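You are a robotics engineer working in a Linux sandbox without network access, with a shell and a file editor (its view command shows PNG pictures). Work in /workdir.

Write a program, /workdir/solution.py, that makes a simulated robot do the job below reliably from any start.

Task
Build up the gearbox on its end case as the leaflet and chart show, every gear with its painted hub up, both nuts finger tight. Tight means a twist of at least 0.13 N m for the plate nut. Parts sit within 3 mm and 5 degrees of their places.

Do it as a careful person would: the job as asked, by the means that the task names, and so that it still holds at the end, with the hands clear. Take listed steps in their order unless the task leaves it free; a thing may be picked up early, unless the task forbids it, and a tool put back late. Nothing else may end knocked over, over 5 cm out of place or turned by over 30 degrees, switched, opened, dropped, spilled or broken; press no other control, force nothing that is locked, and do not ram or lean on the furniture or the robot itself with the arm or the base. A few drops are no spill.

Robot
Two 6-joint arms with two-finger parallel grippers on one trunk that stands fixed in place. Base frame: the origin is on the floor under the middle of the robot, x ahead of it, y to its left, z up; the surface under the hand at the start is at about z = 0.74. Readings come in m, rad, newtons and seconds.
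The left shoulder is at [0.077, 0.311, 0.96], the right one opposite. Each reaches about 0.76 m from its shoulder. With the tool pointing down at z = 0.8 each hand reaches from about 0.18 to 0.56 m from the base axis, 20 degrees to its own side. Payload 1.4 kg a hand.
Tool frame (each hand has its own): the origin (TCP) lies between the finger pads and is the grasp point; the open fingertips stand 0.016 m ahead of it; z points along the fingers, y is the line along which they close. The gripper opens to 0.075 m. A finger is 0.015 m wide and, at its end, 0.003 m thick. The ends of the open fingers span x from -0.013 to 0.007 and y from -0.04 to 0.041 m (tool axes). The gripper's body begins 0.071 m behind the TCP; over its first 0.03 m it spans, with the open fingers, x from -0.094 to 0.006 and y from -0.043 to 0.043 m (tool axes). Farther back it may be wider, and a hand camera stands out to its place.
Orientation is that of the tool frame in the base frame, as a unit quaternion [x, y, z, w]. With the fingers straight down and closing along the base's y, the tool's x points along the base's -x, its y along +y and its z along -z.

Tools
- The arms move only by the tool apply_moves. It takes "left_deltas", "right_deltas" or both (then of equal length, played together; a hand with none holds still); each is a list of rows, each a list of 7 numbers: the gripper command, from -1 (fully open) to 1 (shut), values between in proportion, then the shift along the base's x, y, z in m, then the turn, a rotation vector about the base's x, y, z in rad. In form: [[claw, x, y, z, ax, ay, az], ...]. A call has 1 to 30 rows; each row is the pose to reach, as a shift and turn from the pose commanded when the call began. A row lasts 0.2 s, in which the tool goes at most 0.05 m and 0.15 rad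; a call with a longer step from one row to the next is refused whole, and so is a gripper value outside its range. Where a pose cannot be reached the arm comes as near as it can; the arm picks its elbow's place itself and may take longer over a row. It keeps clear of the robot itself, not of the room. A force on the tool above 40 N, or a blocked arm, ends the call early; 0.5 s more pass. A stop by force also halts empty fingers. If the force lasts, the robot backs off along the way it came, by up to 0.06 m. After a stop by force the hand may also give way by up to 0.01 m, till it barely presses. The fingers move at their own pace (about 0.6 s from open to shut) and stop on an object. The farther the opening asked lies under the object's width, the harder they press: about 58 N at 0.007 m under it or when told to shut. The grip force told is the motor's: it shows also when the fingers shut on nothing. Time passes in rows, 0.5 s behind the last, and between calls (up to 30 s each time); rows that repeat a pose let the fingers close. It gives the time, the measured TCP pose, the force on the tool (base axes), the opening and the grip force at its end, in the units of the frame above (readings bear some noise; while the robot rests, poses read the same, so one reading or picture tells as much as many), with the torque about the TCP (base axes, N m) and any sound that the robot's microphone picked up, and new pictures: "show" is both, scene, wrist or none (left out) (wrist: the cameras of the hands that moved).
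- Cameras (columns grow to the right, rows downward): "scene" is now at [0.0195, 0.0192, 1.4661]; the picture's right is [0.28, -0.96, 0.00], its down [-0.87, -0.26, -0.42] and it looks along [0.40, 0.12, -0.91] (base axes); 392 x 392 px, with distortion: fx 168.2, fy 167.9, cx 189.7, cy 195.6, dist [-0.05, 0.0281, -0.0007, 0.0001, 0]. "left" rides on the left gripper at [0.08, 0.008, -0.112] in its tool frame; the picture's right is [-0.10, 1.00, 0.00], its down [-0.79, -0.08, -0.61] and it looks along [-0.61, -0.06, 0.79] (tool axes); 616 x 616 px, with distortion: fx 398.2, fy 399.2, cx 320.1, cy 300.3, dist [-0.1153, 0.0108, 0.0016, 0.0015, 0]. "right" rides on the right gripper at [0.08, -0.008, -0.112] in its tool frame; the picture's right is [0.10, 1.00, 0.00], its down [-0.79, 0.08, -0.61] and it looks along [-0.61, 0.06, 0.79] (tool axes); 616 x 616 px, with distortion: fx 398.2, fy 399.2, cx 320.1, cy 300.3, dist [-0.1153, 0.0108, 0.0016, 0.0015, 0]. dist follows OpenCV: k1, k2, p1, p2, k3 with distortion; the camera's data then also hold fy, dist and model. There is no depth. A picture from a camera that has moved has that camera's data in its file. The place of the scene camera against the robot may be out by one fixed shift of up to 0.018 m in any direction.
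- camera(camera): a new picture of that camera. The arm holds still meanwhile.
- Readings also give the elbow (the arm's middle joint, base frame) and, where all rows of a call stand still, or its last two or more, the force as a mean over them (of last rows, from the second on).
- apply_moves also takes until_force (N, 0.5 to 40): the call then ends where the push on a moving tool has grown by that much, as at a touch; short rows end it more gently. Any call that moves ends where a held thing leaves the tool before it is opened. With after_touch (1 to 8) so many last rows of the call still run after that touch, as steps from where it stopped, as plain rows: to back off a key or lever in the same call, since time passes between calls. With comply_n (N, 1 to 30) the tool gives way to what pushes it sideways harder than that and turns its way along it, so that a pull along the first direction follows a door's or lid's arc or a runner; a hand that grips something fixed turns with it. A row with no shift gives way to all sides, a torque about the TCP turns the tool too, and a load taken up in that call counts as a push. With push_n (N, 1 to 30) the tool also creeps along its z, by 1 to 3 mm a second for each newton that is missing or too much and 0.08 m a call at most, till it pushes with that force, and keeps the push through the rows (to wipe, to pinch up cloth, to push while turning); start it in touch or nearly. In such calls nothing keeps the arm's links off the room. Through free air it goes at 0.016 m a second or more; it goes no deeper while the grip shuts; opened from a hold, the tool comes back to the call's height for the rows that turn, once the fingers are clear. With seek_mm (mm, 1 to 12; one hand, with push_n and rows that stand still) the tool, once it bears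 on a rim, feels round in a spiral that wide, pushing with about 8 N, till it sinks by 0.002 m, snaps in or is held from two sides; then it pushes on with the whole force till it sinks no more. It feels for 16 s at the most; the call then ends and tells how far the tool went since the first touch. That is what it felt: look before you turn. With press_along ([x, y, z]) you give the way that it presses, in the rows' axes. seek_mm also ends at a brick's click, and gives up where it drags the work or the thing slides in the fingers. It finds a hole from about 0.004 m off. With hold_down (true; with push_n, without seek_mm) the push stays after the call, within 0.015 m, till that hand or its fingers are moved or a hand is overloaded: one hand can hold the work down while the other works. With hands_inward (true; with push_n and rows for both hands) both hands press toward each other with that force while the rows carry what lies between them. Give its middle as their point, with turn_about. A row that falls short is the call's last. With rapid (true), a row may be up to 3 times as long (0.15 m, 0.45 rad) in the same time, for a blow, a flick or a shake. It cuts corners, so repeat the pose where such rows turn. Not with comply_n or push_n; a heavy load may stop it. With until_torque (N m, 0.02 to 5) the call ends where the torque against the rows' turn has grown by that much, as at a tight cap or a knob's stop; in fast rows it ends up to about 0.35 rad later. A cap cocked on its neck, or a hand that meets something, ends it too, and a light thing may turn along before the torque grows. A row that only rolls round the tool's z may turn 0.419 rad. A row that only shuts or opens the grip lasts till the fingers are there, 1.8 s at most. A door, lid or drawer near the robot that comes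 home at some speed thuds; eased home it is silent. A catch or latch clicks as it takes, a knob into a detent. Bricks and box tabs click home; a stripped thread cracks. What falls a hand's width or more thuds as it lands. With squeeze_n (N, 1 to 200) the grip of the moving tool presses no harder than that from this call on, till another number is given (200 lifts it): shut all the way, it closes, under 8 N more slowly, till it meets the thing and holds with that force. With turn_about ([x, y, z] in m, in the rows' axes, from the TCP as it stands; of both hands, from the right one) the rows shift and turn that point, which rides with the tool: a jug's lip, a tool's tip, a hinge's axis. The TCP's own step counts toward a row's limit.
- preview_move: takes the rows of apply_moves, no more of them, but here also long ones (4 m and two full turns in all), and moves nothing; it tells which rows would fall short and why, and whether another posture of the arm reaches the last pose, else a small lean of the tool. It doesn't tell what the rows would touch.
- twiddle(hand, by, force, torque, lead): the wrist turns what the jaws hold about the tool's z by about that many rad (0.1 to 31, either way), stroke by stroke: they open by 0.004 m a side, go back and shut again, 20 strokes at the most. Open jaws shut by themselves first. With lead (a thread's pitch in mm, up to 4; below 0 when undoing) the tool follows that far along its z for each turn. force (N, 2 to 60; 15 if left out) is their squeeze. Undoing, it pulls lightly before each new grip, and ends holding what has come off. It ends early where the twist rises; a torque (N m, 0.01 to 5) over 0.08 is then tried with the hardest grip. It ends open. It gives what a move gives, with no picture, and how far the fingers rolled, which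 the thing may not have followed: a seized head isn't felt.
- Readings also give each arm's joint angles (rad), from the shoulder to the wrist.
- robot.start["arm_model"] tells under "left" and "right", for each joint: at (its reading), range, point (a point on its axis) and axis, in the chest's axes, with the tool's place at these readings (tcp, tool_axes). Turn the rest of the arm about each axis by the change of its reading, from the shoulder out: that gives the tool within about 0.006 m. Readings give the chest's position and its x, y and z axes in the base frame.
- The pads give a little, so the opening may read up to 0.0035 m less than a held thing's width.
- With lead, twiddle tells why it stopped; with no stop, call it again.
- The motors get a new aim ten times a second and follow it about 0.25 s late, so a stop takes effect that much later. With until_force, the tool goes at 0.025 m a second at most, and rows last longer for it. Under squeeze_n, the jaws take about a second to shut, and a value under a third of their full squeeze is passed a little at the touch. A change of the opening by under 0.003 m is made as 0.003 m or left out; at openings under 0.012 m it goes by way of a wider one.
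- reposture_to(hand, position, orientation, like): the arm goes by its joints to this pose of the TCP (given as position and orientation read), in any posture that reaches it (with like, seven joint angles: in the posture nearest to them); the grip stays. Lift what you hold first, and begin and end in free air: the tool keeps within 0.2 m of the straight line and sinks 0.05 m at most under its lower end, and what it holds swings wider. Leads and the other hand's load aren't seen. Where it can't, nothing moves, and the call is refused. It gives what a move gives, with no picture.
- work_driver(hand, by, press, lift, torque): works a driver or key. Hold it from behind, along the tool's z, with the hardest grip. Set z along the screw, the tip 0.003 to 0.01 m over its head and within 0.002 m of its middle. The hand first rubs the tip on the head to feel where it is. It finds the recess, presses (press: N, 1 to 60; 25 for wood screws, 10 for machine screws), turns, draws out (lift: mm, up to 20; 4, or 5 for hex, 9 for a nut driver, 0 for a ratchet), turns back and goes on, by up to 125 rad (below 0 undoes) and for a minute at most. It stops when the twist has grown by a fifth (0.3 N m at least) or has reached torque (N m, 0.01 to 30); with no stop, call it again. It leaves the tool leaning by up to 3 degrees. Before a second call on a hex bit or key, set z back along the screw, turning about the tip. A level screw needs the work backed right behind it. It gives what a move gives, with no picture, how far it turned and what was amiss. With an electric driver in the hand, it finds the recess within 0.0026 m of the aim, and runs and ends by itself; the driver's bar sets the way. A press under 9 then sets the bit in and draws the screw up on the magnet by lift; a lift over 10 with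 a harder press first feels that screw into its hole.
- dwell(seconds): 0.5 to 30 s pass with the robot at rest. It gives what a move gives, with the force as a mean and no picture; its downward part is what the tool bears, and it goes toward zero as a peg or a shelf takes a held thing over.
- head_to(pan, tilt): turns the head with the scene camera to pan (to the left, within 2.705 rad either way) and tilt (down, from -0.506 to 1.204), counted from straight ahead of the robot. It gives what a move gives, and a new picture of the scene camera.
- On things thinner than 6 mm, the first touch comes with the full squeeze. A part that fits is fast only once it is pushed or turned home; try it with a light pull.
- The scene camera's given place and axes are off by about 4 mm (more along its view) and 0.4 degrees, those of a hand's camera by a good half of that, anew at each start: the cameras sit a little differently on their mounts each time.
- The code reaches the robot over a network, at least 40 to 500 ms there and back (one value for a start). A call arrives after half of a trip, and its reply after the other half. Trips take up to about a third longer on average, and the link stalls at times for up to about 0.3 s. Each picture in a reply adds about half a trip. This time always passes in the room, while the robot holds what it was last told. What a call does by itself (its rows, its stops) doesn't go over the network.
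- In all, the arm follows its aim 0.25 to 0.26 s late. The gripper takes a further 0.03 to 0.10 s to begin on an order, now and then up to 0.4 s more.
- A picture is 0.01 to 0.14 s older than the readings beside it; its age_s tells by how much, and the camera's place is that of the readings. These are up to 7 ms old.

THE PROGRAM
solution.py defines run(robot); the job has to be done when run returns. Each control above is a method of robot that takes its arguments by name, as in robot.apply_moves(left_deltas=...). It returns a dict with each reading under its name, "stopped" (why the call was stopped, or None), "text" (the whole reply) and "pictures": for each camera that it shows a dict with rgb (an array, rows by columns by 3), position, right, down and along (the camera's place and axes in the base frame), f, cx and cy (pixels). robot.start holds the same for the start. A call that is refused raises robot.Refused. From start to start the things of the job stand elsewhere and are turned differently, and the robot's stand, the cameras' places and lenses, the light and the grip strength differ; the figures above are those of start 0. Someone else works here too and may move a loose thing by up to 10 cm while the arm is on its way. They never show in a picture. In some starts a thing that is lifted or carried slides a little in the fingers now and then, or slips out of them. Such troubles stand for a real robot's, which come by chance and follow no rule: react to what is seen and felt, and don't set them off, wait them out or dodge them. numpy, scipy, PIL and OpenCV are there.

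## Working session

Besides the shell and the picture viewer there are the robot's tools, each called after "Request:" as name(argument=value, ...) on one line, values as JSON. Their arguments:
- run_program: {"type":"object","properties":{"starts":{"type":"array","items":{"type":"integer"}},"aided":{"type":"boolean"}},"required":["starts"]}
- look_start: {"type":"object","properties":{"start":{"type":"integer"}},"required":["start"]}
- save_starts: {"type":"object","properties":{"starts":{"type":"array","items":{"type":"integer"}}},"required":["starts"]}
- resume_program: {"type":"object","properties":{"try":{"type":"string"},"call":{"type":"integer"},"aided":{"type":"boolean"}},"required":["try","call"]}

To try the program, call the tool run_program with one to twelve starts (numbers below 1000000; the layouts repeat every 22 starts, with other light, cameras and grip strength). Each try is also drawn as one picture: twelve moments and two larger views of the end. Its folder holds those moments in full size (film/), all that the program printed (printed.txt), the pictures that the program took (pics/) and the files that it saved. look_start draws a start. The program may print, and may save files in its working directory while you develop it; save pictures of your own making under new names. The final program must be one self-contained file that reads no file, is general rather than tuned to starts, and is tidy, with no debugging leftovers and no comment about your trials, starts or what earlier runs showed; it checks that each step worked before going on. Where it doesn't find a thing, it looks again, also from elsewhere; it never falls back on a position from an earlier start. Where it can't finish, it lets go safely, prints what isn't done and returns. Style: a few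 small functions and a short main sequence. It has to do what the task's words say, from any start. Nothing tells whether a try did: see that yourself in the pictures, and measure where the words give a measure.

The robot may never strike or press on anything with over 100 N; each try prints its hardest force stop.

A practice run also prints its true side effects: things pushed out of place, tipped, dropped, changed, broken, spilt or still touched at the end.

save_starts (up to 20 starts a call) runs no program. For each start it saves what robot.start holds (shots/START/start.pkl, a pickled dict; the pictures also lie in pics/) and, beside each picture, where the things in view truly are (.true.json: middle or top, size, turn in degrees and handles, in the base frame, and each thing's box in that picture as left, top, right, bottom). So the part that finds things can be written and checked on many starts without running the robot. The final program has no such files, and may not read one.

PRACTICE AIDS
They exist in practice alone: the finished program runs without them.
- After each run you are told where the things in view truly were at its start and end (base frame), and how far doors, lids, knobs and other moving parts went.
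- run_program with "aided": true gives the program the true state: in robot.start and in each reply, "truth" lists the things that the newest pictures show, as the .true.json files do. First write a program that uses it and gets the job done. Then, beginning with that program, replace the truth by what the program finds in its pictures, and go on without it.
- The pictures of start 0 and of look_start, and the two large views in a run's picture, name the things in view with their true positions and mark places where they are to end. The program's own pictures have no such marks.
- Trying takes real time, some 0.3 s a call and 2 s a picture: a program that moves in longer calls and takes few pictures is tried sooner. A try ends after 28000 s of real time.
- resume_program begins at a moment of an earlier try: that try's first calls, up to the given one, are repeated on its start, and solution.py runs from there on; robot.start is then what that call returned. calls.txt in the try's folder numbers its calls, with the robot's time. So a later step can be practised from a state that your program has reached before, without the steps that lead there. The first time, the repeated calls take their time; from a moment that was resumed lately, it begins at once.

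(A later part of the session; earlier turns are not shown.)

```bash
cd /workdir && cat src/g_bench.py src/h_work.py
```

```text
# ---------------------------------------------------------------- what lies where

STOCK = {PLATE: 1, WHITE: 1, YELLOW: 2, GREEN: 2, BLUE: 2, ORANGE: 1, RED: 1, BEARING: 2, HUB: 2, SLEEVE: 4, NUT: 2}
AREA = (0.12, -0.55), (0.9, 0.9)
REACH = cv2.convexHull(np.float32(np.vstack([arc(SHOULDER[0], y, 0, 0.76)[:, :2] for y in (SHOULDER[1], -SHOULDER[1])])))[:, 0]
# The robot's own trunk and the feet of its arms, with room to spare, as cylinders: x, y, radius, top over the bench.
TRUNK = [(0.13, y, 0.05, 0.14) for y in np.linspace(-0.41, 0.41, 28)] + [(0.06, y, 0.09, 0.27) for y in (0.3, -0.3)]
# Looks over the bench: x, y, z of the tool, heading and lean in degrees. The last one is the arm's resting place.
LOOKS = {"left": [(0.42, 0.54, 1.0, 15, 20), (0.36, 0.50, 0.98, 60, 5), (0.40, 0.40, 0.98, -45, 20), (0.44, 0.30, 1.0, 0, 22),
                  (0.44, 0.12, 1.0, -25, 20), (0.36, 0.24, 0.98, -90, 8), (0.25, 0.20, 1.0, -5, 0), RESTS[1]],
         "right": [(0.43, -0.34, 1.0, -5, 20), (0.34, -0.28, 0.98, -55, 5), (0.40, -0.22, 0.98, 55, 20), (0.45, -0.12, 1.0, 0, 22),
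                   (0.42, 0.02, 1.0, 25, 20), (0.35, -0.08, 0.98, 100, 8), (0.25, -0.06, 1.0, 10, 0), RESTS[-1]]}


def look_pose(x, y, z, heading, lean):
    return np.array([x, y, z]), facing(np.radians(heading), np.radians(lean))


@dataclass(eq=False)
class Part:
    """A part with its pose: in the base frame, or in the tool's while it is held. It is `down` once a close look
    has shown how it fell over."""
    kind: Kind
    pose: tuple
    down: bool = False

    def sort(self):
        """Its kind, whichever way up it is."""
        return self.kind.proper or self.kind

    def cylinders(self):
        x, y, z = self.pose[0] - UP * BENCH
        if self.kind is PLATE:
            spots = placed(self.pose, spread([-18 * MM, 0, 18 * MM], np.linspace(-98, 98, 15) * MM, [0]))
            return [(x, y, 12 * MM, z + PLATE.height) for x, y, _ in spots]
        return [(x, y, self.kind.radius, z + 10 * MM), (x, y, min(self.kind.neck, 15 * MM), z + self.kind.height)]

    def squared(self, yaw):
        """The nearest heading at which the jaws meet its flats, if it has any."""
        step = {PLATE: np.pi, LYING_NUT: np.pi, NUT: np.pi / 3}.get(self.kind)
        return yaw + (bearing_of(self.pose[1][:, 0]) - yaw + step / 2) % step - step / 2 if step else yaw

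    def hull(self):
        """Points round the part, in its own frame."""
        if self.kind is PLATE:
            return np.vstack([rectangle(28 * MM, 108 * MM, z, 12)[:, :3] for z in (0, PLATE.height)])
        rings = (0, self.kind.radius), (10 * MM, self.kind.radius), (self.kind.height, self.kind.neck)
        return np.vstack([arc(0, 0, z, radius, count=16)[:, :3] for z, radius in rings])

    def measure(self, view, pose, moves, doubt):
        return measure(view, lambda eye: part_outline(self.kind, eye), pose, moves, doubt, self.kind in PAINTED)

    def balls(self, tool):
        points = placed(carried(tool, self.pose), self.hull())
        return np.c_[points, np.zeros(len(points))]


class Bench:
    """The map of the bench, the case, the loose parts and whatever else stands in the way."""

    def __init__(self, views):
        self.grains = calibrate(views)
        plan = Plan(views, *AREA, 3 * MM)
        self.outline = cv2.intersectConvexConvex(plan.bench(), REACH)[1][:, 0]
        score, position, yaw = plan.within(self.outline).find(CASE, 1, np.radians(np.arange(-14, 15, 2)))[0]
        if score < 0.25:
            raise Trouble("the end case is not in sight")
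        self.case = fit_edges(views, case_outline, standing(position, yaw), [0.01, 0.01, 0, 0, 0, 0.05], (8, 5, 3, 2))[0]
        self.parts, self.built, self.nuts, self.duds, self.walls = [], [], [], [], []
        for view in views:
            self.hide_case(view)
        self.search(views, 0.2)
        self.walls = self.find_walls(plan)

    def at(self, post, height=0.0):
        """The place on a post's axis at that height over the bench."""
        return placed(self.case, np.r_[post[:2], height])

    def hide_case(self, view):
        for post in (LEFT, RIGHT, *PILLARS, *STUDS):
            view.hide(placed(self.case, np.vstack([arc(*post[:2], z, post[2] + 2 * MM)[:, :3] for z in post[3:]])))
        for part in self.built:
            view.hide(placed(part.pose, np.vstack([part.hull() + off for off in spread(*[(-3 * MM, 3 * MM)] * 3)])))

    def taken(self):
        """Discs over the loose parts, the case and what lies behind the walls."""
        behind = [(x + back, y, radius) for x, y, radius, _ in self.walls for back in (-0.01, 0.03, 0.07, 0.11)]
        return [c[:3] for c in [c for part in self.parts for c in part.cylinders()] + self.case_cylinders()] + behind

    def missing(self):
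        """How many parts of each kind are unaccounted for."""
        return Counter(STOCK) - Counter(part.sort() for part in self.parts + self.built)

    def forget(self, *parts):
        """Gives up parts that are not where they seemed to be."""
        self.parts = [part for part in self.parts if part not in parts]
        self.duds += parts

    def search(self, views, least, fallen=False):
        """Adds the missing parts that these views show."""
        coarse, fine = Plan(views, *AREA, 3 * MM), Plan(views, *AREA, 1.25 * MM)
        for kind, count in self.missing().items():
            plan, yaws = (coarse, np.radians(np.arange(-90, 90, 3))) if kind is PLATE else (fine, (0.0,))
            plan.within(self.outline, self.taken(), [part.pose[0] for part in self.duds if part.sort() is kind])
            lies = [(kind, 1)] + ([(FALLEN[kind], 0.7)] if fallen and kind in FALLEN else [])
            finds = [(score * trust, Part(lie, standing(*place))) for lie, trust in lies for score, *place in plan.find(lie, count, yaws)]
            for score, part in sorted(finds, key=lambda find: -find[0]):
                note('   found', part.kind.name, '%.2f' % score, part.pose[0] * 1e3)
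                if score > least and self.missing()[kind] and all(length(p.pose[0] - part.pose[0]) > 18 * MM for p in self.parts):
                    self.parts.append(Part(NUT, part.pose) if kind is NUT else part)

    def find_walls(self, plan):
        """Whatever stands at the back of the bench, as a row of cylinders on the first cells that hide its top."""
        wood, seen = plan.layer(5, "wood")
        hidden = ((wood < 0.3) & (seen > 0.5)).astype(np.uint8)
        for x, y, radius in self.taken():
            cv2.circle(hidden, plan.cells((x, y)).tolist(), int((radius + 15 * MM) / plan.cell), 0, -1)
        hidden = cv2.morphologyEx(hidden, cv2.MORPH_OPEN, disc(4))
        hidden[:plan.cells(self.case[0])[1] + 30] = 0
        feet = [plan.low + plan.cell * np.array([hidden[:, k].argmax(), k]) for k in range(0, plan.shape[1], 5) if hidden[:, k].any()]
        return [(x + 0.02 + back, y, 0.02, top) for x, y in feet for back, top in ((0, 0.05), (0.008, 0.12), (0.02, 0.27))]

    def case_cylinders(self):
        rim = [(x, y, 9 * MM, 13 * MM) for x, y in rectangle(70 * MM, 120 * MM, 0, 16)[:, :2]]
        body = [(x, y, 40 * MM, 21 * MM) for x, y in spread([-0.02, 0.02], np.linspace(-0.075, 0.075, 5))]
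        posts = [(x, y, radius, top) for x, y, radius, _, top in (SHORT, LEFT, RIGHT, *PILLARS, *STUDS)]
        return [(*self.at(np.array(c))[:2], *c[2:]) for c in rim + body + posts]

    def obstacles(self, but=None):
        parts = [c for part in self.parts + self.built if part is not but for c in part.cylinders()]
        return np.array(TRUNK + self.walls + self.case_cylinders() + parts)

    def free_places(self, kind):
        """Poses on the bench that leave room round such a part."""
        obstacles, spots = self.obstacles(), spread(np.arange(0.2, 0.6, 0.025), np.arange(-0.4, 0.6, 0.025))
        for spot, yaw in product(spots, np.radians(np.arange(0, 180, 22.5)) if kind is PLATE else [0.0]):
            own = np.array(Part(kind, standing(spot, yaw)).cylinders())
            room = cdist(own[:, :2], obstacles[:, :2]) - obstacles[:, 2] - own[:, 2:3]
            if room.min() > 20 * MM and all(cv2.pointPolygonTest(self.outline, c[:2], True) > c[2] + 0.03 for c in own):
                yield standing(spot, yaw)

    def seat(self, post):
        """The height at which the next part on a post comes to rest."""
        below = [part for part in self.built if length((part.pose[0] - self.at(post))[:2]) < 5 * MM]
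        return post.foot + sum(part.kind.height for part in below)

    def add(self, kind, post):
        self.built.append(Part(kind, (self.at(post, self.seat(post)), self.case[1])))


def survey(arms):
    """Each hand looks over its side of the bench and comes to rest; if the case does not show, again from elsewhere."""
    for arm in arms:
        arm.reposture(arm.aim_for(look_pose(*LOOKS[arm.hand][-1])))
    for higher in (0, 0.03, -0.02):
        with suppress(Trouble):
            views = []
            for arm in arms:
                for look in LOOKS[arm.hand]:
                    aims = arm.between(arm.aim, arm.aim_for(raised(look_pose(*look), higher)))
                    arm.play(aims + aims[-1:] * 2, look=True)
                    views.append(arm.view)
            return Bench(views)
    raise Stuck("the end case was not found")
# ---------------------------------------------------------------- taking parts and standing them down

HOVER, STROKE = 14 * MM, np.radians(120)


def travel(arm, bench, pose, look=True):
    """Takes the hand over everything to a pose, and there a picture."""
    if arm.adrift:
        arm.glide(raised(arm.tool(), max(0.96 - arm.tool()[0][2], 0)), 0.035)
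        arm.reposture(arm.aim)
    room, aims = route(arm, pose, bench.obstacles())
    if room < 19 * MM:
        note('  room', room * 1e3)
    if room < 0:
        raise Trouble(f"the {arm.hand} arm has no free way")
    done = arm.play(aims + aims[-1:], look)
    check_grip(arm)
    if not done:
        raise Trouble(f"the {arm.hand} arm was stopped on its way")
    if look:
        orient(arm, bench)


def check_grip(arm):
    if arm.held and arm.opening < thickness(arm.held.kind, arm.held.pose) - 7 * MM:
        kind, arm.held = arm.held.kind, None
        raise Trouble(f"the {kind.name} slipped out")


def park(arms, bench, but=None):
    """Takes the arms to their resting places."""
    for arm in arms:
        rest = look_pose(*LOOKS[arm.hand][-1])
        if arm is not but:
            if length(arm.tool()[0] - rest[0]) > 0.04:
                travel(arm, bench, rest, look=False)
            arm.adrift = True


def orient(arm, bench):
    """Places the arm's newest picture on the map."""
    view, clear = arm.view, arm.view.clear.copy()
    bench.hide_case(view)
    if arm.held:
        view.hide(arm.held.balls(view.tool())[:, :3])
    before = view.tool()
    count = locate(view, bench.grains)
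    view.clear = clear
    note('   loc', count, difference(view.tool(), before) * 1e3)


def lengthwise(pose):
    return tuple(bearing_of(pose[1][:, 0]) + np.array([0, np.pi]))


def loose_site(bench, part, room=3 * MM):
    """Where a part lies; a lying nut is taken across its axis unless there is no room to spare."""
    fixed = part.kind is PLATE or part.kind is LYING_NUT and room > 0
    return Site(part.pose[0], bench.obstacles(part), 12 * MM, lengthwise(part.pose) if fixed else (), room=room)


def post_site(bench, kind, post):
    seat = bench.seat(post)
    site = Site(bench.at(post, seat), bench.obstacles(), 10 * MM, rise=post.top + HOVER - seat)
    if kind is PLATE:
        return replace(site, spare=6 * MM, yaws=lengthwise(bench.case), falls=(10 * MM,))
    if kind is NUT:
        return replace(site, spare=16 * MM, swing=STROKE / 2)
    return replace(site, falls=tuple(np.arange(4 * MM, np.clip(post.top - seat - 10 * MM, 5 * MM, 55 * MM), 8 * MM)))


def put_grips(arms, bench, kind, post):
    """The ways to hold a part on its post; if possible only those in which the hand's camera sees it well."""
    site = post_site(bench, kind, post)
    return grips(arms, kind, site, leans=LEANS[3:8]) or grips(arms, kind, site)


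def through_grips(bench, part, puts):
    """Grips on a loose part whose hold also serves for one of the grips `puts`, each with the cost of both."""
    site = loose_site(bench, part)
    takes = [(best_grip(put.arm, part.kind, put.inner, site), put) for put in puts]
    return [take._replace(cost=take.cost + put.cost) for take, put in takes if take.cost < np.inf]


def plain_grips(arms, bench, part):
    """Grips on a loose part; on a fallen one they cost the less, the nearer to upright they can roll it."""
    for take in grips(arms, part.kind, loose_site(bench, part)):
        held = Part(part.kind, carried(inverted(holding(take.inner, part.pose[0], take.yaw)), part.pose))
        yield take._replace(cost=take.cost + 12 * (1 - rolled(held)[0])) if part.down else take


def choices(arms, bench, kind, puts):
    """Ways to take a part of a kind, the handiest first: the grip, the part, and whether the hold serves to mount it."""
    leans = np.radians(np.arange(-20, 58, 1.5))
    tiers = ((lambda part: [] if part.kind.proper else through_grips(bench, part, puts), True),
             (lambda part: plain_grips(arms, bench, part), False),
             (lambda part: grips(arms, part.kind, loose_site(bench, part, -2 * MM), makeshift, leans), False))
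    for takes, direct in tiers:
        ways = [(take, part, direct) for part in bench.parts if part.sort() is kind for take in takes(part)]
        yield from sorted(ways, key=lambda way: way[0].cost)


def size_up(view, part):
    """A loose part as a close picture shows it, or None; a nut may lie on any face."""
    guesses, best, doubt = [part], (0.3, None), [3 * MM, 3 * MM, 1.5 * MM, 0, 0, 0.05]
    if part.down:
        pose, share = part.measure(view, part.pose, np.zeros((1, 6)), np.divide(doubt, 3))
        return replace(part, pose=pose) if share > 0.5 else part
    if part.kind is NUT:
        lies = [(UPSET_NUT, 0), *product([LYING_NUT], np.radians(np.arange(0, 360, 30)))]
        guesses += [Part(kind, (part.pose[0], rot_z(yaw))) for kind, yaw in lies]
    for guess in guesses:
        most, step = {NUT: (27, 6), UPSET_NUT: (27, 6), LYING_NUT: (12, 6), PLATE: (3, 1)}.get(guess.kind, (0, 1))
        level = spread(*[np.arange(-16, 17) * MM] * 2, [0], [0], [0], np.radians(np.arange(-most, most + 1, step)))
        moves = level if guess.kind.proper else np.r_[level, level @ block_diag(view.pose[1], np.eye(3)).T]
        pose, share = guess.measure(view, guess.pose, moves, doubt)
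        if share > max(best[0], 0.5 if guess.kind.proper else 0):
            best = share, Part(guess.kind, pose, bool(guess.kind.proper))
    note('   see %.2f' % best[0], best[1] and best[1].kind.name, best[1] and difference(best[1].pose, part.pose) * 1e3)
    return best[1]


def inspect(arm, bench, part, grip):
    """Measures a loose part from close by; gives the grip that fits it as it lies, or None if that needs a new plan."""
    try:
        travel(arm, bench, raised(holding(grip.inner, part.pose[0], grip.yaw), 40 * MM))
        keep('see', arm.view, part)
        seen = size_up(arm.view, part)
        if not seen:
            raise Trouble(f"the {part.kind.name} is not where it seemed to be")
    except Trouble:
        bench.forget(part)
        raise
    as_thought = seen.down == part.down and length((seen.pose[0] - part.pose[0])[:2]) < 7 * MM
    part.kind, part.pose, part.down = seen.kind, seen.pose, seen.down
    yaw = part.squared(grip.yaw)
    square = replace(loose_site(bench, part, 0), yaws=(yaw,))
    if part.sort() is NUT and (abs(yaw - grip.yaw) > 0.55 or best_grip(arm, part.kind, grip.inner, square).cost == np.inf):
        yaw = grip.yaw
    return grip._replace(yaw=yaw) if as_thought else None


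def grasp(arm, low, width, push):
    """Lands round a part and shuts the jaws; if they catch on what lies under its neck, once more a little higher."""
    for _ in range(4):
        arm.land(low, push)
        note('   landed', difference(arm.tool(), low) * 1e3)
        if abs(arm.tool()[0][2] - low[0][2] - 0.3 * MM) < 2.5 * MM:
            break
    arm.grip(0, squeeze_n=200)
    if arm.opening > width + 4 * MM:
        arm.grip(width + 12 * MM)
        arm.glide(raised(low, 3 * MM), 1 * MM)
        arm.grip(0)
    note('   down', difference(arm.tool(), low) * 1e3, 'width %.1f' % (arm.opening * 1e3), arm.reply[arm.hand + '_force'])
    return arm.tool()[0][2] - low[0][2]


def pick(bench, part, grip):
    """Takes a loose part, after a close look at it; True if the hold is as it was meant to be."""
    arm, kind, width = grip.arm, part.kind, thickness(part.kind, grip.inner)
    arm.gap = min(width + 12 * MM, FULL_OPENING)
    grip = inspect(arm, bench, part, grip)
    if not grip:
        return False
    high = grasp(arm, holding(grip.inner, part.pose[0], grip.yaw), width, 0.4 if part.sort() in (NUT, PLATE) else 1)
    bench.parts.remove(part)
    miss = abs(arm.opening - width + 1 * MM)
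    if miss > (7 if kind.proper or kind is NUT else 3) * MM or high > 9 * MM:
        arm.grip(width + 12 * MM)
        raise Trouble(f"the {kind.name} was not gripped well")
    position, R = carried(inverted(arm.tool()), part.pose if kind.proper else (part.pose[0], rot_z(part.squared(grip.yaw))))
    arm.held = Part(kind, (position * [1, 0, 1], R))
    return high < 4 * MM and miss < 3 * MM


def resting_place(arm, bench, kind, inner, puts):
    """The tool's pose that stands a part on a free place from which one of the grips `puts` can fetch it."""
    ways, handy = [], [0.38, 0.15 * (puts[0].arm if puts else arm).side, BENCH]
    for pose in sorted(bench.free_places(kind), key=lambda pose: length(pose[0] - handy)):
        leave = best_grip(arm, kind, inner, loose_site(bench, Part(kind, pose)))
        if leave.cost < np.inf:
            fetch = min((take.cost for take in through_grips(bench, Part(kind, pose), puts[:4])), default=99)
            ways.append((leave.cost + fetch, holding(inner, pose[0], leave.yaw)))
            if sum(way[0] < 99 for way in ways) == 8 or len(ways) == 40:
                break
    if not ways:
        raise Trouble(f"there is no place for the {kind.name}")
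    return min(ways, key=lambda way: way[0])[1]


def stand_down(arm, bench, puts=()):
    """Stands the held part on the bench; one that had fallen over is rolled so that it settles on its next face."""
    kind, inner, after = arm.held.kind, arm.held.pose, arm.held.kind
    if kind.proper and (kind.proper is NUT or rolled(arm.held)[0] > 0.3):
        inner, after = rolled(arm.held)[1], kind.proper
    low = resting_place(arm, bench, after, inner, puts)
    note('   stand', after.name, low[0] * 1e3, np.degrees([lean_of(inner), bearing_of(carried(low, inner)[1][:, 0])]))
    travel(arm, bench, raised(low, 25 * MM), look=False)
    arm.settle(low, 12 * MM)
    arm.lower(low[0][2], 1)
    position, R = carried(arm.tool(), inner)
    bench.parts.append(Part(after, standing(position, bearing_of(R[:, 0]))))
    arm.held = None
    arm.grip(thickness(kind, inner) + 12 * MM)
    arm.glide(raised(low, 30 * MM))


def look_again(arms, bench, near):
    """Looks for what is missing: first round a place, then all over the bench."""
    sights = sorted(zip(bench.grains, [(arm, look) for arm in arms for look in LOOKS[arm.hand]]),
                    key=lambda sight: length(sight[0].view.pose[0] - near) + 1 - sight[0].view.sees(near[None])[0])
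    views = []
    for batch, least in ((sights[:2], 0.35), (sights[2:5], 0.25), (sights[5:], 0.08)):
        if not bench.missing():
            return
        for _, (arm, look) in sorted(batch, key=lambda sight: sight[1][0].side):
            park(arms, bench, but=arm)
            arm.gap = FULL_OPENING
            travel(arm, bench, look_pose(*look))
            bench.hide_case(arm.view)
            views.append(arm.view)
        keep('look', views, bench)
        bench.search(views, least, fallen=True)
```

```bash
cd /workdir && cat src/i_build.py; cat dev/hook.py dev/e6.py
```

```text
# ---------------------------------------------------------------- putting parts in their places

PAD = np.array([2, 0, 11]) * MM
STEPS = np.arange(-6, 6.1, 0.6) * MM
LEAD, SNUG, NUT_GAP = 0.5 * MM, 0.2, 2 * NUT.neck + 16 * MM


def check_hold(arm):
    """Measures in the newest picture how the part now lies in the fingers: it may have sunk, or swung between the pads."""
    check_grip(arm)
    view, tool = arm.view, arm.view.tool()
    pose = carried(tool, arm.held.pose)
    sinks, swings = spread(np.arange(-8, 10, 0.5) * MM, np.linspace(-0.4, 0.15, 23)).T
    turns = np.outer(swings, tool[1][:, 1])
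    slips = np.c_[np.outer(sinks, view.pose[1][:, 1]) + np.cross(turns, pose[0] - placed(tool, PAD)), turns]
    pose, share = arm.held.measure(view, pose, slips, [1.2 * MM] * 3 + [0.02] * 3)
    note('   held %.2f' % share, difference(carried(inverted(tool), pose), arm.held.pose) * 1e3)
    if share > 0.45:
        arm.held.pose = carried(inverted(tool), pose)
    view.hide(arm.held.balls(tool)[:, :3])


def check_case(view, bench):
    """The case's pose as this picture has it."""
    shifts = spread(STEPS, STEPS, STEPS[2::4], [0], [0], [0]) @ block_diag(view.pose[1], np.eye(3)).T
    covered, capped = bench.seat(RIGHT), bench.seat(MIDDLE) > MIDDLE.foot
    case, share = measure(view, lambda eye: case_outline(eye, covered, capped), bench.case, shifts, [1.5 * MM] * 3 + [0.002] * 3)
    note('   case %.2f' % share, difference(case, bench.case) * 1e3)
    return case if share > 0.3 else bench.case


@dataclass
class Course:
    """How a part in some hold is brought down a post."""
    grip: Grip
    case: tuple
    post: Post

    def at(self, height, turned=0.0):
        """The tool's pose with the part at that height."""
        return holding(self.grip.inner, placed(self.case, [self.post.x, self.post.y, height]), self.grip.yaw + turned)

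    def path(self, height, sink, turned=0.0, stir=0.0, count=29):
        """Poses that sink from a height and turn clockwise; stirring feels for the fit."""
        steps = np.linspace(0, 1, count)
        offs = stir * np.sin(np.pi * steps) * np.array([np.cos(6 * np.pi * steps), np.sin(6 * np.pi * steps), 0 * steps])
        return [(position + off, R) for step, off in zip(steps, offs.T)
                for position, R in [self.at(height - sink * step, -turned * step)]]


def hover(arm, bench, post):
    """Holds the part upright over a post and measures both."""
    kind = arm.held.kind
    site = replace(post_site(bench, kind, post), room=1 * MM)
    for _ in range(4):
        grip = best_grip(arm, kind, arm.held.pose, site)
        if grip.cost == np.inf:
            break
        yaw = grip.yaw + site.swing
        over = holding(grip.inner, bench.at(post, post.top + HOVER), yaw)
        if arm.adrift or length(difference(over, arm.tool()) * [1, 1, 0.3, 0.1, 0.1, 0.1]) > 0.02:
            travel(arm, bench, over, look=False)
        arm.settle(over, look=True)
        keep('over', arm.view, arm.held, bench.case, bench.seat(LEFT))
        check_hold(arm)
        if length(difference(arm.held.pose, grip.inner)[3:]) < 0.08:
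            return Course(grip._replace(inner=arm.held.pose, yaw=yaw), check_case(arm.view, bench), post)
    raise Trouble(f"the {kind.name} cannot be brought to its place in this hold")


def enter(arm, bench, post):
    """Lowers the held part till it has gone on a post; where it catches at the mouth, it is stirred gently."""
    for _ in range(4):
        course = hover(arm, bench, post)
        top = course.at(post.top)
        if arm.poise(top, 9 * MM, 1.2 * MM):
            arm.lower(top[0][2] - 7 * MM, 1.5)
            note('   at', difference(arm.tool(), top) * 1e3)
            if arm.tool()[0][2] > top[0][2] - 8 * MM:
                arm.follow(course.path(post.top - 4 * MM, 6 * MM, stir=3 * MM), push=1)
            off = difference(arm.tool(), top)
            note('   on', off * 1e3, arm.reply[arm.hand + '_force'])
            check_grip(arm)
            if off[2] < -7 * MM and length(off[:2]) < 6 * MM:
                return course
        arm.glide(course.at(post.top + HOVER), 8 * MM)
    raise Trouble(f"the {arm.held.kind.name} did not go on")


def sticking(view, case, kind, post, seat):
    """How far over its seat a part on a post is seen to stick, and the share of its outline that shows there."""
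    part = Part(kind, carried(case, ([post.x, post.y, seat], np.eye(3))))
    keep('after', view, [part], case)
    view.hide(placed(case, np.vstack([arc(post.x, post.y, z, post.radius)[:, :3] for z in (seat + kind.height, post.top + 0.01)])))
    lifts = spread([0], [0], np.arange(-10, 60, 0.5) * MM, [0], [0], [0])
    if kind is PLATE:
        lifts = spread([0], [0], np.arange(-3, 22, 0.5) * MM, np.linspace(-0.08, 0.08, 17), np.linspace(-0.08, 0.08, 9), [0])
    pose, share = part.measure(view, part.pose, lifts, [1 * MM] * 3 + [0] * 3)
    note('   seat %.2f' % share, difference(pose, part.pose) * 1e3)
    return (placed(pose, part.hull()) - placed(part.pose, part.hull()))[:, 2].max(), share


def thread(arm, bench, post):
    """Puts the held part on its shaft, takes it as far down as the hand can follow, and lets it slide home."""
    kind, seat, course = arm.held.kind, bench.seat(post), enter(arm, bench, post)
    for push in (0.5, 2.5, 5.5):
        arm.glide(course.at(seat + course.grip.fall), 6 * MM, push=push)
        note('   low', difference(arm.tool(), course.at(seat + course.grip.fall)) * 1e3, arm.reply[arm.hand + '_force'])
        if push > 1:
            arm.glide(arm.tool())
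        arm.held = None
        arm.grip(2 * kind.neck + 10 * MM, look=True)
        high, share = sticking(arm.view, course.case, kind, post, seat)
        if high < 4 * MM or share < 0.6:
            bench.add(kind, post)
            return arm.glide(course.at(post.top + HOVER), 18 * MM)
        arm.glide(course.at(seat + max(high, course.grip.fall) + 3 * MM), 6 * MM)
        arm.grip(0)
    raise Stuck(f"the {kind.name} does not go down to its seat")


def press(arm, pose, push):
    """Comes down on a spot with the shut fingertips, presses, eases off and rises."""
    arm.glide(raised(pose, 28 * MM))
    for share in (0, 0.4, 1, 0.4):
        arm.glide(pose, 4 * MM, push=push * share)
        note('   press', difference(arm.tool(), pose) * 1e3, arm.reply[arm.hand + '_force'])
    arm.glide(raised(pose, 28 * MM), 8 * MM)


def cap(arm, bench, post):
    """Lays the held plate over studs and bearings and presses it down; if it binds, the nuts draw it the last bit."""
    part, course = arm.held, enter(arm, bench, post)
    arm.glide(course.at(post.foot + 5 * MM), 3 * MM, push=2)
    arm.glide(arm.tool())
    arm.held = None
    arm.grip(2 * PLATE.neck + 6 * MM, look=True)
    if sticking(arm.view, course.case, PLATE, post, post.foot)[1] < 0.3:
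        arm.grip(0)
        arm.held = part
        raise Trouble("the plate lies askew")
    arm.glide(course.at(post.top + HOVER), 9 * MM)
    arm.grip(0)
    for push, allowed in ((4, 3 * MM), (8, 3 * MM), (12, 5 * MM), (15, 6 * MM), (15, 7.5 * MM)):
        for y in (68 * MM, -68 * MM, 0):
            press(arm, replace(course, post=post._replace(y=y)).at(post.foot + 4 * MM), push)
        arm.glide(course.at(post.top + HOVER), look=True)
        if sticking(arm.view, check_case(arm.view, bench), PLATE, post, post.foot)[0] < allowed:
            return bench.add(PLATE, post)
    raise Stuck("the plate does not go down to its seat")


def start_nut(arm, bench, post):
    """Turns the held nut onto its stud, till a light pull shows that the thread has taken."""
    for _ in range(6):
        course = hover(arm, bench, post)
        top = course.at(post.top)
        arm.poise(top, 8 * MM, 1 * MM)
        arm.lower(top[0][2] - 2 * MM, 0.5)
        arm.follow(course.path(post.top - 1 * MM, LEAD, STROKE, stir=2.5 * MM), push=1)
        low = arm.tool()[0][2]
        arm.glide(course.at(post.top + 13 * MM, -STROKE), 3 * MM)
        check_grip(arm)
        note('   pull %.1f' % ((arm.tool()[0][2] - low) * 1e3))
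        if arm.tool()[0][2] - low < 6.5 * MM:
            arm.glide(course.at(post.top - 1.5 * MM, -STROKE), 3 * MM)
            return course
    raise Trouble("the nut did not take its thread")


def stands_fast(arm, stroke):
    """Turns the nut step by step; True once it is so tight that it prises the softly shut jaws apart."""
    least = arm.opening
    for step in zip(stroke, stroke[1:]):
        arm.follow(step)
        note('    step %.1f' % (arm.opening * 1e3), arm.reply[arm.hand + '_ft_torque'][2], '%.1f' % np.degrees(turn_between(arm.tool()[1], step[1][1])[2]))
        least = min(least, arm.opening)
        if arm.opening > least + 0.6 * MM:
            return True
    return False


def run_down(course, height):
    """Turns a nut down from a height, stroke by stroke, and gives the height at which it is tight.
    The soft grip cannot overtighten it."""
    arm, foot = course.grip.arm, course.post.foot
    for _ in range(45):
        wary = height < foot + 3 * LEAD or "torque" in (arm.reply["stopped"] or "")
        stroke = course.path(max(height, foot), LEAD, STROKE, count=17)
        arm.grip(NUT_GAP)
        if arm.adrift:
            arm.reposture(arm.aim_for(arm.tool()))
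        arm.follow(stroke[::-1])
        arm.grip(0, squeeze_n=30)
        note('   stroke %.1f' % (height * 1e3), 'width %.1f' % (arm.opening * 1e3), difference(arm.tool(), stroke[0]) * 1e3)
        if arm.opening < 2 * NUT.neck - 4 * MM:
            arm.grip(NUT_GAP)
            raise Trouble("the nut came off its stud")
        if arm.opening > 2 * NUT.neck + 3 * MM:
            height = max(height, foot) + 3 * LEAD
        elif not wary:
            arm.follow(stroke, until_torque=SNUG)
        elif stands_fast(arm, stroke):
            note('   tight', 'width %.1f' % (arm.opening * 1e3), arm.reply[arm.hand + '_ft_torque'], np.degrees(turn_between(arm.tool()[1], stroke[0][1])))
            arm.grip(NUT_GAP)
            arm.glide(raised(arm.tool(), 30 * MM), 8 * MM)
            return height
        height -= LEAD
    raise Stuck("a nut does not come tight")


def screw(arm, bench, post):
    """Screws the held nut on its stud."""
    course = start_nut(arm, bench, post)
    course.grip, arm.held = course.grip._replace(inner=in_hand(NUT, lean_of(course.grip.inner))), None
    bench.nuts.append((course, run_down(course, post.top - 1.5 * MM)))
    bench.add(NUT, post)


def retighten(arms, bench, course, height):
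    """Tries a nut again till it turns no farther, since the plate may have settled under it."""
    arm = course.grip.arm
    for _ in range(5):
        with suppress(Trouble):
            park(arms, bench, but=arm)
            arm.gap = NUT_GAP
            travel(arm, bench, course.at(course.post.top + HOVER, -STROKE), look=False)
            arm.glide(course.at(height + 1 * MM, -STROKE), 6 * MM)
            before, height = height, run_down(course, height)
            if before <= height < course.post.foot + 2.7 * MM:
                return
    raise Stuck("a nut is not known to be tight with the plate on its seat")


def fit(arms, bench, kind, post):
    """Fetches a part and mounts it. After a mishap it is stood down or looked for, and taken in another way."""
    puts, arm, mishaps = put_grips(arms, bench, kind, post), arms[0], 0
    for _ in range(22 if puts else 0):
        try:
            if arm.held:
                stand_down(arm, bench, puts)
            look_again(arms, bench, np.r_[arm.tool()[0][:2], BENCH])
            ways = list(islice(choices(arms, bench, kind, puts), 1 + mishaps // 2 * 2))
            if not ways:
                bench.forget(*[part for part in bench.parts if part.sort() is kind])
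                continue
            (take, part, direct), arm = ways[-1], ways[-1][0].arm
            note('  >', kind.name, arm.hand, direct, 'cost %.1f' % take.cost, np.degrees([lean_of(take.inner), take.yaw]), part.pose[0][:2] * 1e3)
            park(arms, bench, but=arm)
            if pick(bench, part, take) and direct:
                return {PLATE: cap, NUT: screw}.get(kind, thread)(arm, bench, post)
        except Trouble as trouble:
            note(f"Trying again: {trouble}")
            mishaps += 1
    raise Stuck(f"the {kind.name} cannot be brought to its place")


def withdraw(arms, bench):
    """Stands down what is held, lets go and takes the hands clear."""
    for arm, _ in product(arms, range(3)):
        with suppress(Trouble):
            if arm.held:
                stand_down(arm, bench)
            if arm.gap == 0:
                arm.grip(arm.opening + 10 * MM)
            park([arm], bench)


# ---------------------------------------------------------------- the job

ORDER = [(YELLOW, SHORT), (RED, RIGHT), (WHITE, LEFT), (HUB, RIGHT), (SLEEVE, LEFT), (ORANGE, RIGHT), (YELLOW, LEFT),
         (SLEEVE, RIGHT), (SLEEVE, LEFT), (BLUE, RIGHT), (GREEN, LEFT), (HUB, RIGHT), (SLEEVE, LEFT), (GREEN, RIGHT),
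         (BLUE, LEFT), (BEARING, RIGHT), (BEARING, LEFT), (PLATE, MIDDLE), (NUT, STUDS[0]), (NUT, STUDS[1])]


def run(robot):
    arms, bench = [Arm(robot, hand) for hand in LOOKS], None
    try:
        bench = survey(arms)
        for kind, post in ORDER:
            fit(arms, bench, kind, post)
        for nut in bench.nuts:
            retighten(arms, bench, *nut)
        print("The gearbox is built and both nuts are tight.")
    except Stuck as why:
        print(f"Stopped: {why}. Not fitted:", ", ".join(kind.name for kind, _ in ORDER[len(bench.built) if bench else 0:]))
    if bench:
        withdraw(arms, bench)


# ======== development harness
import pickle, os, time, sys, io, traceback
np.set_printoptions(precision=1, suppress=True, linewidth=200)
class _P(pickle.Pickler):
    def persistent_id(s, o):
        if o is _R[0]: return ('robot',)
        if isinstance(o, type) and globals().get(o.__name__) is o and o.__module__ == __name__: return ('cls', o.__name__)
        if isinstance(o, Kind): return ('kind', o.name)
        if o is _G[0]: return ('grains', _G[1])
class _U(pickle.Unpickler):
    def persistent_load(s, p):
        if p[0] == 'robot': return _R[0]
        if p[0] == 'grains':
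            if _G[1] != p[1]:
                _G[1] = p[1]; _G[0] = [Grain(v, 1.2e-3) for v in (undump(p[1]) if os.path.exists(p[1]) else [])]
            return _G[0]
        if p[0] == 'cls': return globals()[p[1]]
        return next(k for k in [*globals().values(),*FALLEN.values()] if isinstance(k, Kind) and k.name == p[1])
_R = [object()]; _G = [object(), None]
def keep_map(bench):
    f = os.path.abspath('map.pkl'); dump([g.view for g in bench.grains], f); _G[:] = bench.grains, f
def dump(o, f):
    with open(f, 'wb') as h: _P(h).dump(o)
def undump(f): return _U(open(f, 'rb')).load()
class Spy:
    def __init__(s, robot): s.r = robot; s.start = robot.start; s.Refused = robot.Refused; s.n = 0; s.log = open('log.txt', 'a'); s.truth = None; s.t = robot.start['t']
    def __getattr__(s, name):
        def call(**k):
            o = getattr(s.r, name)(**k); s.n += 1; s.t = o.get('t', s.t)
            extra = [l for l in o['text'].split('\n') if not l.startswith(('left_', 'right_', 'chest', 'head', 't:')) and 'joints allow' not in l and 'stops so far' not in l]
            print(s.n, o.get('t'), name, {a: (len(b) if isinstance(b, list) and 'deltas' in a else b) for a, b in k.items()}, o.get('stopped'), extra, file=s.log, flush=True)
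            if (o.get('stopped') or extra) and 'torque grew' not in str(o.get('stopped')): print('  !', s.n, (o.get('stopped') or str(extra))[:90])
            if o.get('truth'): s.truth = o['truth']
            return o
        return call
def note(*a):
    if not str(a[0]).startswith('  ') or VERBOSE: print(*a)
    if hasattr(_R[0], 'log'): print('#', *a, file=_R[0].log, flush=True)
VERBOSE = False; DROOP = False
def keep(tag, *o): dump(o, f'k{_R[0].n:03d}_{tag}.pkl')
def run(robot):
    robot=_R[0]=Spy(robot)
    if 'STATE' in globals():
        arms,bench=undump(STATE); bench.__dict__.setdefault('nuts',[])
    else:
        arms=[Arm(robot,h) for h in LOOKS]
        bench=survey(arms); keep_map(bench)
    try:
        for kind,post in ORDER[len(bench.built):globals().get('UPTO',20)]:
            keep('state',arms,bench)
            fit(arms,bench,kind,post)
        for nut in bench.nuts: retighten(arms,bench,*nut)
    except Stuck as e: note('STUCK',e)
    except Exception: note(traceback.format_exc())
    keep('state',arms,bench)
    withdraw(arms,bench)
    print('built',len(bench.built),'t',_R[0].t)
```

```bash
cd /workdir && cat dev/lib.py; echo ----; cat dev/t45.py; echo ----; cat dev/t44.py; echo ----; cat dev/lg2.sh; cat dev/ov.py; ls runs/049_start56 | head -80 | tr '\n' ' '; df -h /workdir | tail -1
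```

```text
import glob,sys,os,pickle,time
_src=''.join(open(f).read() for f in sorted(glob.glob('/workdir/src/*.py'))+['/workdir/dev/hook.py'])
open('/workdir/dev/built.py','w').write(_src)
sys.path.insert(0,'/workdir/dev')
from built import *
np.set_printoptions(precision=2,suppress=True,linewidth=200)
def nominal(h,s=0):
    st=pickle.load(open(f'/workdir/shots/{s}/start.pkl','rb')); p=st['pictures'][h]
    tool=(np.array(st[h+'_position']),Rotation.from_quat(st[h+'_orientation']).as_matrix())
    return carried(inverted(tool),(np.array(p['position']),Rotation.from_matrix(np.array([p['right'],p['down'],p['along']]).T).as_matrix()))
def oldviews(run):
    L=[e for e in pickle.load(open(run+'/log.pkl','rb')) if e['h'] in e['pics']]
    M={h:Model(sd,nominal(h)) for h,sd in(('left',1),('right',-1))}; V=[]
    for e in L:
        h=e['h']; q=np.delete(e['o'][h+'_joint angles'],2)
        v=View(e['pics'][h],M[h],q,np.clip((q-e['qc'])/.008,-1,1),0,e['o'][h+'_gripper_width']); v.truth=e.get('truth'); v.h=h; V.append(v)
    return M,V
----
import sys; sys.path.insert(0,'/workdir/dev')
from lib import *
v,part=undump('runs/049_start56/k322_see.pkl')
arms,bench=undump('runs/049_start56/k321_state.pkl'); arm=arms[0]
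puts=put_grips(arms,bench,PLATE,MIDDLE)
print([(p.arm.hand,round(np.degrees(lean_of(p.inner))),round(np.degrees(p.yaw)),round(p.cost,1)) for p in puts])
take=next(choices(arms,bench,PLATE,puts))[0]
want=raised(holding(take.inner,part.pose[0],take.yaw),40*MM)
print('q',v.state[0],'play',v.state[1],'q-want',(v.state[0]-arm.model.readings_for(want))*1e3, difference(v.tool(),want)*1e3)
print('torques',arm.model.torques(v.state[0],0))
B=balls(1,want,v.state[0],27*MM); print('room',clearance(1,B,bench.obstacles(part))*1e3)
lv=spread(*[np.arange(-30,31)*MM]*2,[0],[0],[0],np.radians(np.arange(-3,4)))
p,s=part.measure(v,part.pose,lv,[3*MM,3*MM,3*MM,0.03,0.03,0.05]); print(s,difference(p,part.pose)*1e3)
p,s=part.measure(v,part.pose,lv,[3*MM,3*MM,1.5*MM,0.0,0.0,0.05]); print(s,difference(p,part.pose)*1e3)
print(part.pose[0],bench.case[0])
for dz in range(-10,16,3):
    p0=(part.pose[0]+[0,0,dz*MM],part.pose[1])
    p=likeliest(v,lambda e:part_outline(PLATE,e),p0,lv,False)
    p,s=fit_edges([v],lambda e:part_outline(PLATE,e),p,[5*MM]*3+[.1]*3,(6,4,3,2)); print(dz,s,difference(p,part.pose)*1e3)
----
import sys; sys.path.insert(0,'/workdir/dev')
from lib import *
import glob
fs=sorted(glob.glob('runs/049_start62/*state.pkl'))
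for f in (fs[0],fs[4],fs[-2]):
    arms,bench=undump(f)
    part=min((p for p in bench.parts if p.kind is SLEEVE),key=lambda p:length(p.pose[0][:2]-(.688,.041)))
    print(f,len(bench.built),part.pose[0]*1e3,bench.case[0]*1e3)
    part.pose=standing((.688,.041),0)
    site=loose_site(bench,part,-2*MM)
    for arm in arms:
        res=[]
        for lean in np.radians(np.arange(30,66,1.5)):
            inner=makeshift(SLEEVE,lean)
            for yaw in bearing_of(site.place-arm.model.shoulder)+np.radians(np.arange(-60,61,2.5)):
                pose=holding(inner,site.place,yaw)
                sl=min(slack(arm.model.readings_for(raised(pose,b))) for b in (0,site.rise))
                if sl>0:
                    q=arm.model.readings_for(pose); B=balls(arm.side,pose,q,40*MM)
                    room=clearance(arm.side,B,site.obstacles)
                    res.append((room*1e3,sl*1e3,np.degrees(lean),np.degrees(yaw),q[2]*1e3))
        print(arm.hand); print(np.array(sorted(res)[::-1][:5]))
----
#!/bin/bash
# condensed notes
grep "^#" /workdir/runs/$1/log.txt | grep -v "loc \|poise\|landed\|room" | awk '/found/{n++; if(n>1) next} !/found/{n=0} {print}' | sed 's/  */ /g' | cut -c1-${2:-90}
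import sys; sys.path.insert(0,'/workdir/dev')
from lib import *
def crop(view,centre,sets,half=70,sc=4,label='',gamma=.7):
    c=np.clip(view.project(centre[None])[0].astype(int),half,616-half); x0,y0=c-half
    im=cv2.resize(view.rgb[y0:y0+2*half,x0:x0+2*half],None,fx=sc,fy=sc,interpolation=cv2.INTER_CUBIC)
    im=np.ascontiguousarray((255*(im[...,::-1]/255.)**gamma).astype(np.uint8))
    for pts,col in sets:
        for p in view.project(pts): cv2.circle(im,tuple(np.rint((p-(x0,y0)+.5)*sc-.5).astype(int).tolist()),1,col,-1)
    im=np.ascontiguousarray(im[::-1,::-1]); cv2.putText(im,label,(3,14),0,.5,(0,0,255),1); return im
def sheet(ims,cols,out='/workdir/pics/m.png'):
    ims=list(ims)
    while len(ims)%cols: ims.append(ims[0]*0)
    cv2.imwrite(out,np.vstack([np.hstack(ims[i:i+cols]) for i in range(0,len(ims),cols)]))
def outl(view,kind,pose): return placed(pose,part_outline(kind,placed(inverted(pose),view.pose[0]))[:,:3])
def caseo(view,case): return placed(case,case_outline(placed(inverted(case),view.pose[0]))[:,:3])
def show(f,**k):
    o=undump(f); v=o[0]; lab=f.split('/')[-2][4:]+f.split('/')[-1][:-4]
    if '_see' in f or '_grip' in f: return crop(v,o[1].pose[0]+UP*.01,[(outl(v,o[1].kind,o[1].pose),(255,0,255))],label=lab,**k)
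    if '_over' in f:
        P=carried(v.tool(),o[1].pose); return crop(v,P[0],[(outl(v,o[1].kind,P),(255,0,255)),(caseo(v,o[2]),(0,255,0))],label=lab,**k)
    if '_after' in f: return crop(v,o[1][-1].pose[0]+UP*.01,[(outl(v,o[1][-1].kind,o[1][-1].pose),(255,0,255)),(caseo(v,o[2]),(0,255,0))],label=lab,**k)
if __name__=='__main__':
    cols,half,sc=map(int,sys.argv[1:4])
    sheet([show(f,half=half,sc=sc) for f in sys.argv[4:]],cols)
calls.txt film.png k018_state.pkl k019_see.pkl k025_over.pkl k032_after.pkl k033_state.pkl k034_see.pkl k040_over.pkl k045_after.pkl k046_state.pkl k047_see.pkl k048_see.pkl k054_over.pkl k058_after.pkl k059_state.pkl k060_see.pkl k066_over.pkl k071_after.pkl k072_state.pkl k073_see.pkl k079_over.pkl k084_after.pkl k085_state.pkl k086_see.pkl k092_over.pkl k097_after.pkl k098_state.pkl k099_see.pkl k105_over.pkl k111_after.pkl k112_state.pkl k116_see.pkl k129_see.pkl k135_over.pkl k141_after.pkl k142_state.pkl k146_see.pkl k159_see.pkl k165_over.pkl k170_after.pkl k171_state.pkl k172_see.pkl k178_over.pkl k182_after.pkl k183_state.pkl k184_see.pkl k190_over.pkl k194_after.pkl k195_state.pkl k199_see.pkl k212_see.pkl k218_over.pkl k222_after.pkl k223_state.pkl k227_see.pkl k240_see.pkl k246_over.pkl k252_after.pkl k253_state.pkl k254_see.pkl k260_over.pkl k265_after.pkl k266_state.pkl k267_see.pkl k273_over.pkl k278_after.pkl k279_state.pkl k280_see.pkl k286_over.pkl k291_after.pkl k292_state.pkl k296_see.pkl k309_see.pkl k315_over.pkl k320_after.pkl k321_state.pkl k322_see.pkl k327_look.pkl k328_see.pkl /dev/vda        252G   15G   68G  18% /
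```

```bash
cd /workdir && ls runs/*/map.pkl 2>/dev/null | head; for s in 54 55 56 57 58 59 60 61 62 63 66 67; do echo -n "$s: "; grep -c "loc 0 " runs/049_start$s/log.txt | tr '\n' ' '; grep -c "  loc " runs/049_start$s/log.txt; done; ls -la runs/049_start56/*look.pkl; dev/lg2.sh 049_start56 120 | tail -60 | head -40
```

```text
runs/010_start0/map.pkl
runs/010_start8/map.pkl
runs/011_start0/map.pkl
runs/011_start8/map.pkl
runs/014_start0/map.pkl
runs/014_start8/map.pkl
runs/019_start1/map.pkl
runs/019_start10/map.pkl
runs/019_start2/map.pkl
runs/019_start3/map.pkl
54: 1 31
55: 2 26
56: 8 91
57: 3 35
58: 1 28
59: 0 36
60: 0 318
61: 1 29
62: 1 48
63: 2 25
66: 0 27
67: 1 45
-rw-r--r-- 1 agent agent 3064551 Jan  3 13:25 runs/049_start56/k327_look.pkl
-rw-r--r-- 1 agent agent 3065044 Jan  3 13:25 runs/049_start56/k330_look.pkl
-rw-r--r-- 1 agent agent 3065536 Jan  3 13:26 runs/049_start56/k333_look.pkl
-rw-r--r-- 1 agent agent 3066028 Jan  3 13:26 runs/049_start56/k336_look.pkl
-rw-r--r-- 1 agent agent 3066520 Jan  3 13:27 runs/049_start56/k339_look.pkl
-rw-r--r-- 1 agent agent 7637350 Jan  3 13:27 runs/049_start56/k345_look.pkl
-rw-r--r-- 1 agent agent 3067288 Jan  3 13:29 runs/049_start56/k365_look.pkl
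-rw-r--r-- 1 agent agent 3067780 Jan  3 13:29 runs/049_start56/k368_look.pkl
-rw-r--r-- 1 agent agent 7639378 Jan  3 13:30 runs/049_start56/k374_look.pkl
-rw-r--r-- 1 agent agent 3068548 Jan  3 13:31 runs/049_start56/k394_look.pkl
-rw-r--r-- 1 agent agent 3068944 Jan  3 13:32 runs/049_start56/k402_look.pkl
-rw-r--r-- 1 agent agent 3068941 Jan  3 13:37 runs/049_start56/k476_look.pkl
-rw-r--r-- 1 agent agent 3069229 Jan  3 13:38 runs/049_start56/k486_look.pkl
# found plate 0.46 [537.8 -71.4 740. ]
# > plate right False cost 1.4 [44. 99.] [537.8 -71.4]
# see 0.30 None None
# Trying again: the plate is not where it seemed to be
# found plate 0.44 [698.5 -41.3 740. ]
# > plate right False cost 0.2 [25. 0.] [527.5 -16. ]
# see 0.30 None None
# Trying again: the plate is not where it seemed to be
# found plate 0.45 [698.5 -41.3 740. ]
# > plate left False cost 0.3 [30. 0.] [514.7 -20.2]
# see 0.30 None None
# Trying again: the plate is not where it seemed to be
# found plate 0.45 [612.8 35.4 740. ]
# > plate right False cost 1.4 [44. 3.] [612.8 35.4]
# see 0.85 plate [ -3.9 -13. -0.5 -0. -0. 37.8]
# > plate right False cost 0.8 [51. 5.2] [609. 22.4]
# see 0.86 plate [ 0.3 1.4 0.5 0. -0. -0.5]
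# down [0.6 0.3 0. 1.2 1.1 0.3] width 13.6 [-4.6, -3.3, 1.9]
# stand plate [419.1 -55.9 757.9] [50.9 45. ]
# > plate right False cost 0.1 [20. 44.9] [426.7 -49.3]
# see 0.81 plate [ 2.5 1.1 -0.5 0. 0. -0.9]
# down [-0. -0.2 0.1 -2.2 1.7 -2.9] width 14.0 [-2.3, -1.3, 0.5]
# stand plate [450. -27.4 760.5] [19.8 90. ]
# > plate right False cost 0.4 [30. 90.] [448.2 -23.6]
# see 0.78 plate [ 1. -0.6 -0.1 0. 0. -2.8]
# down [-0.4 -0.4 -0.9 -6.4 -5.9 1.1] width 14.0 [-1.1, -0.9, 2.0]
# stand plate [449.9 -29.9 759.2] [29.6 90. ]
# > plate right False cost 0.4 [30. 90.] [449.7 -24.5]
# see 0.77 plate [ 0.1 0.1 -0.4 0. 0. 2.9]
# down [-0.1 -0.6 -1.5 -5.2 -1.4 0. ] width 14.0 [0.2, -0.4, 2.4]
# stand plate [450. -30.1 758.7] [29.7 90. ]
# > plate right False cost 0.4 [10. 89.8] [451. -23.6]
# see 0.74 plate [ 0.3 0.8 -0.6 0. -0. 5.1]
# down [ 0.3 -2.1 -0.5 -4.6 2.6 -11. ] width 14.3 [-1.6, -1.1, 6.8]
# stand plate [450.8 -51.8 759.7] [ 9.7 112.5]
# > plate left False cost 0.1 [ 20. 292.5] [448.6 -47.8]
# see 0.78 plate [ 0. -1.1 -0.3 -0. 0. -9.9]
# down [-0.5 -1. 1.8 -2.9 6. 5.8] width 13.6 [-3.3, 4.0, 1.9]
# stand plate [348.4 325.1 762.2] [20. 0.]
# > plate left False cost 0.1 [25. -0.1] [352.1 323.1]
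```

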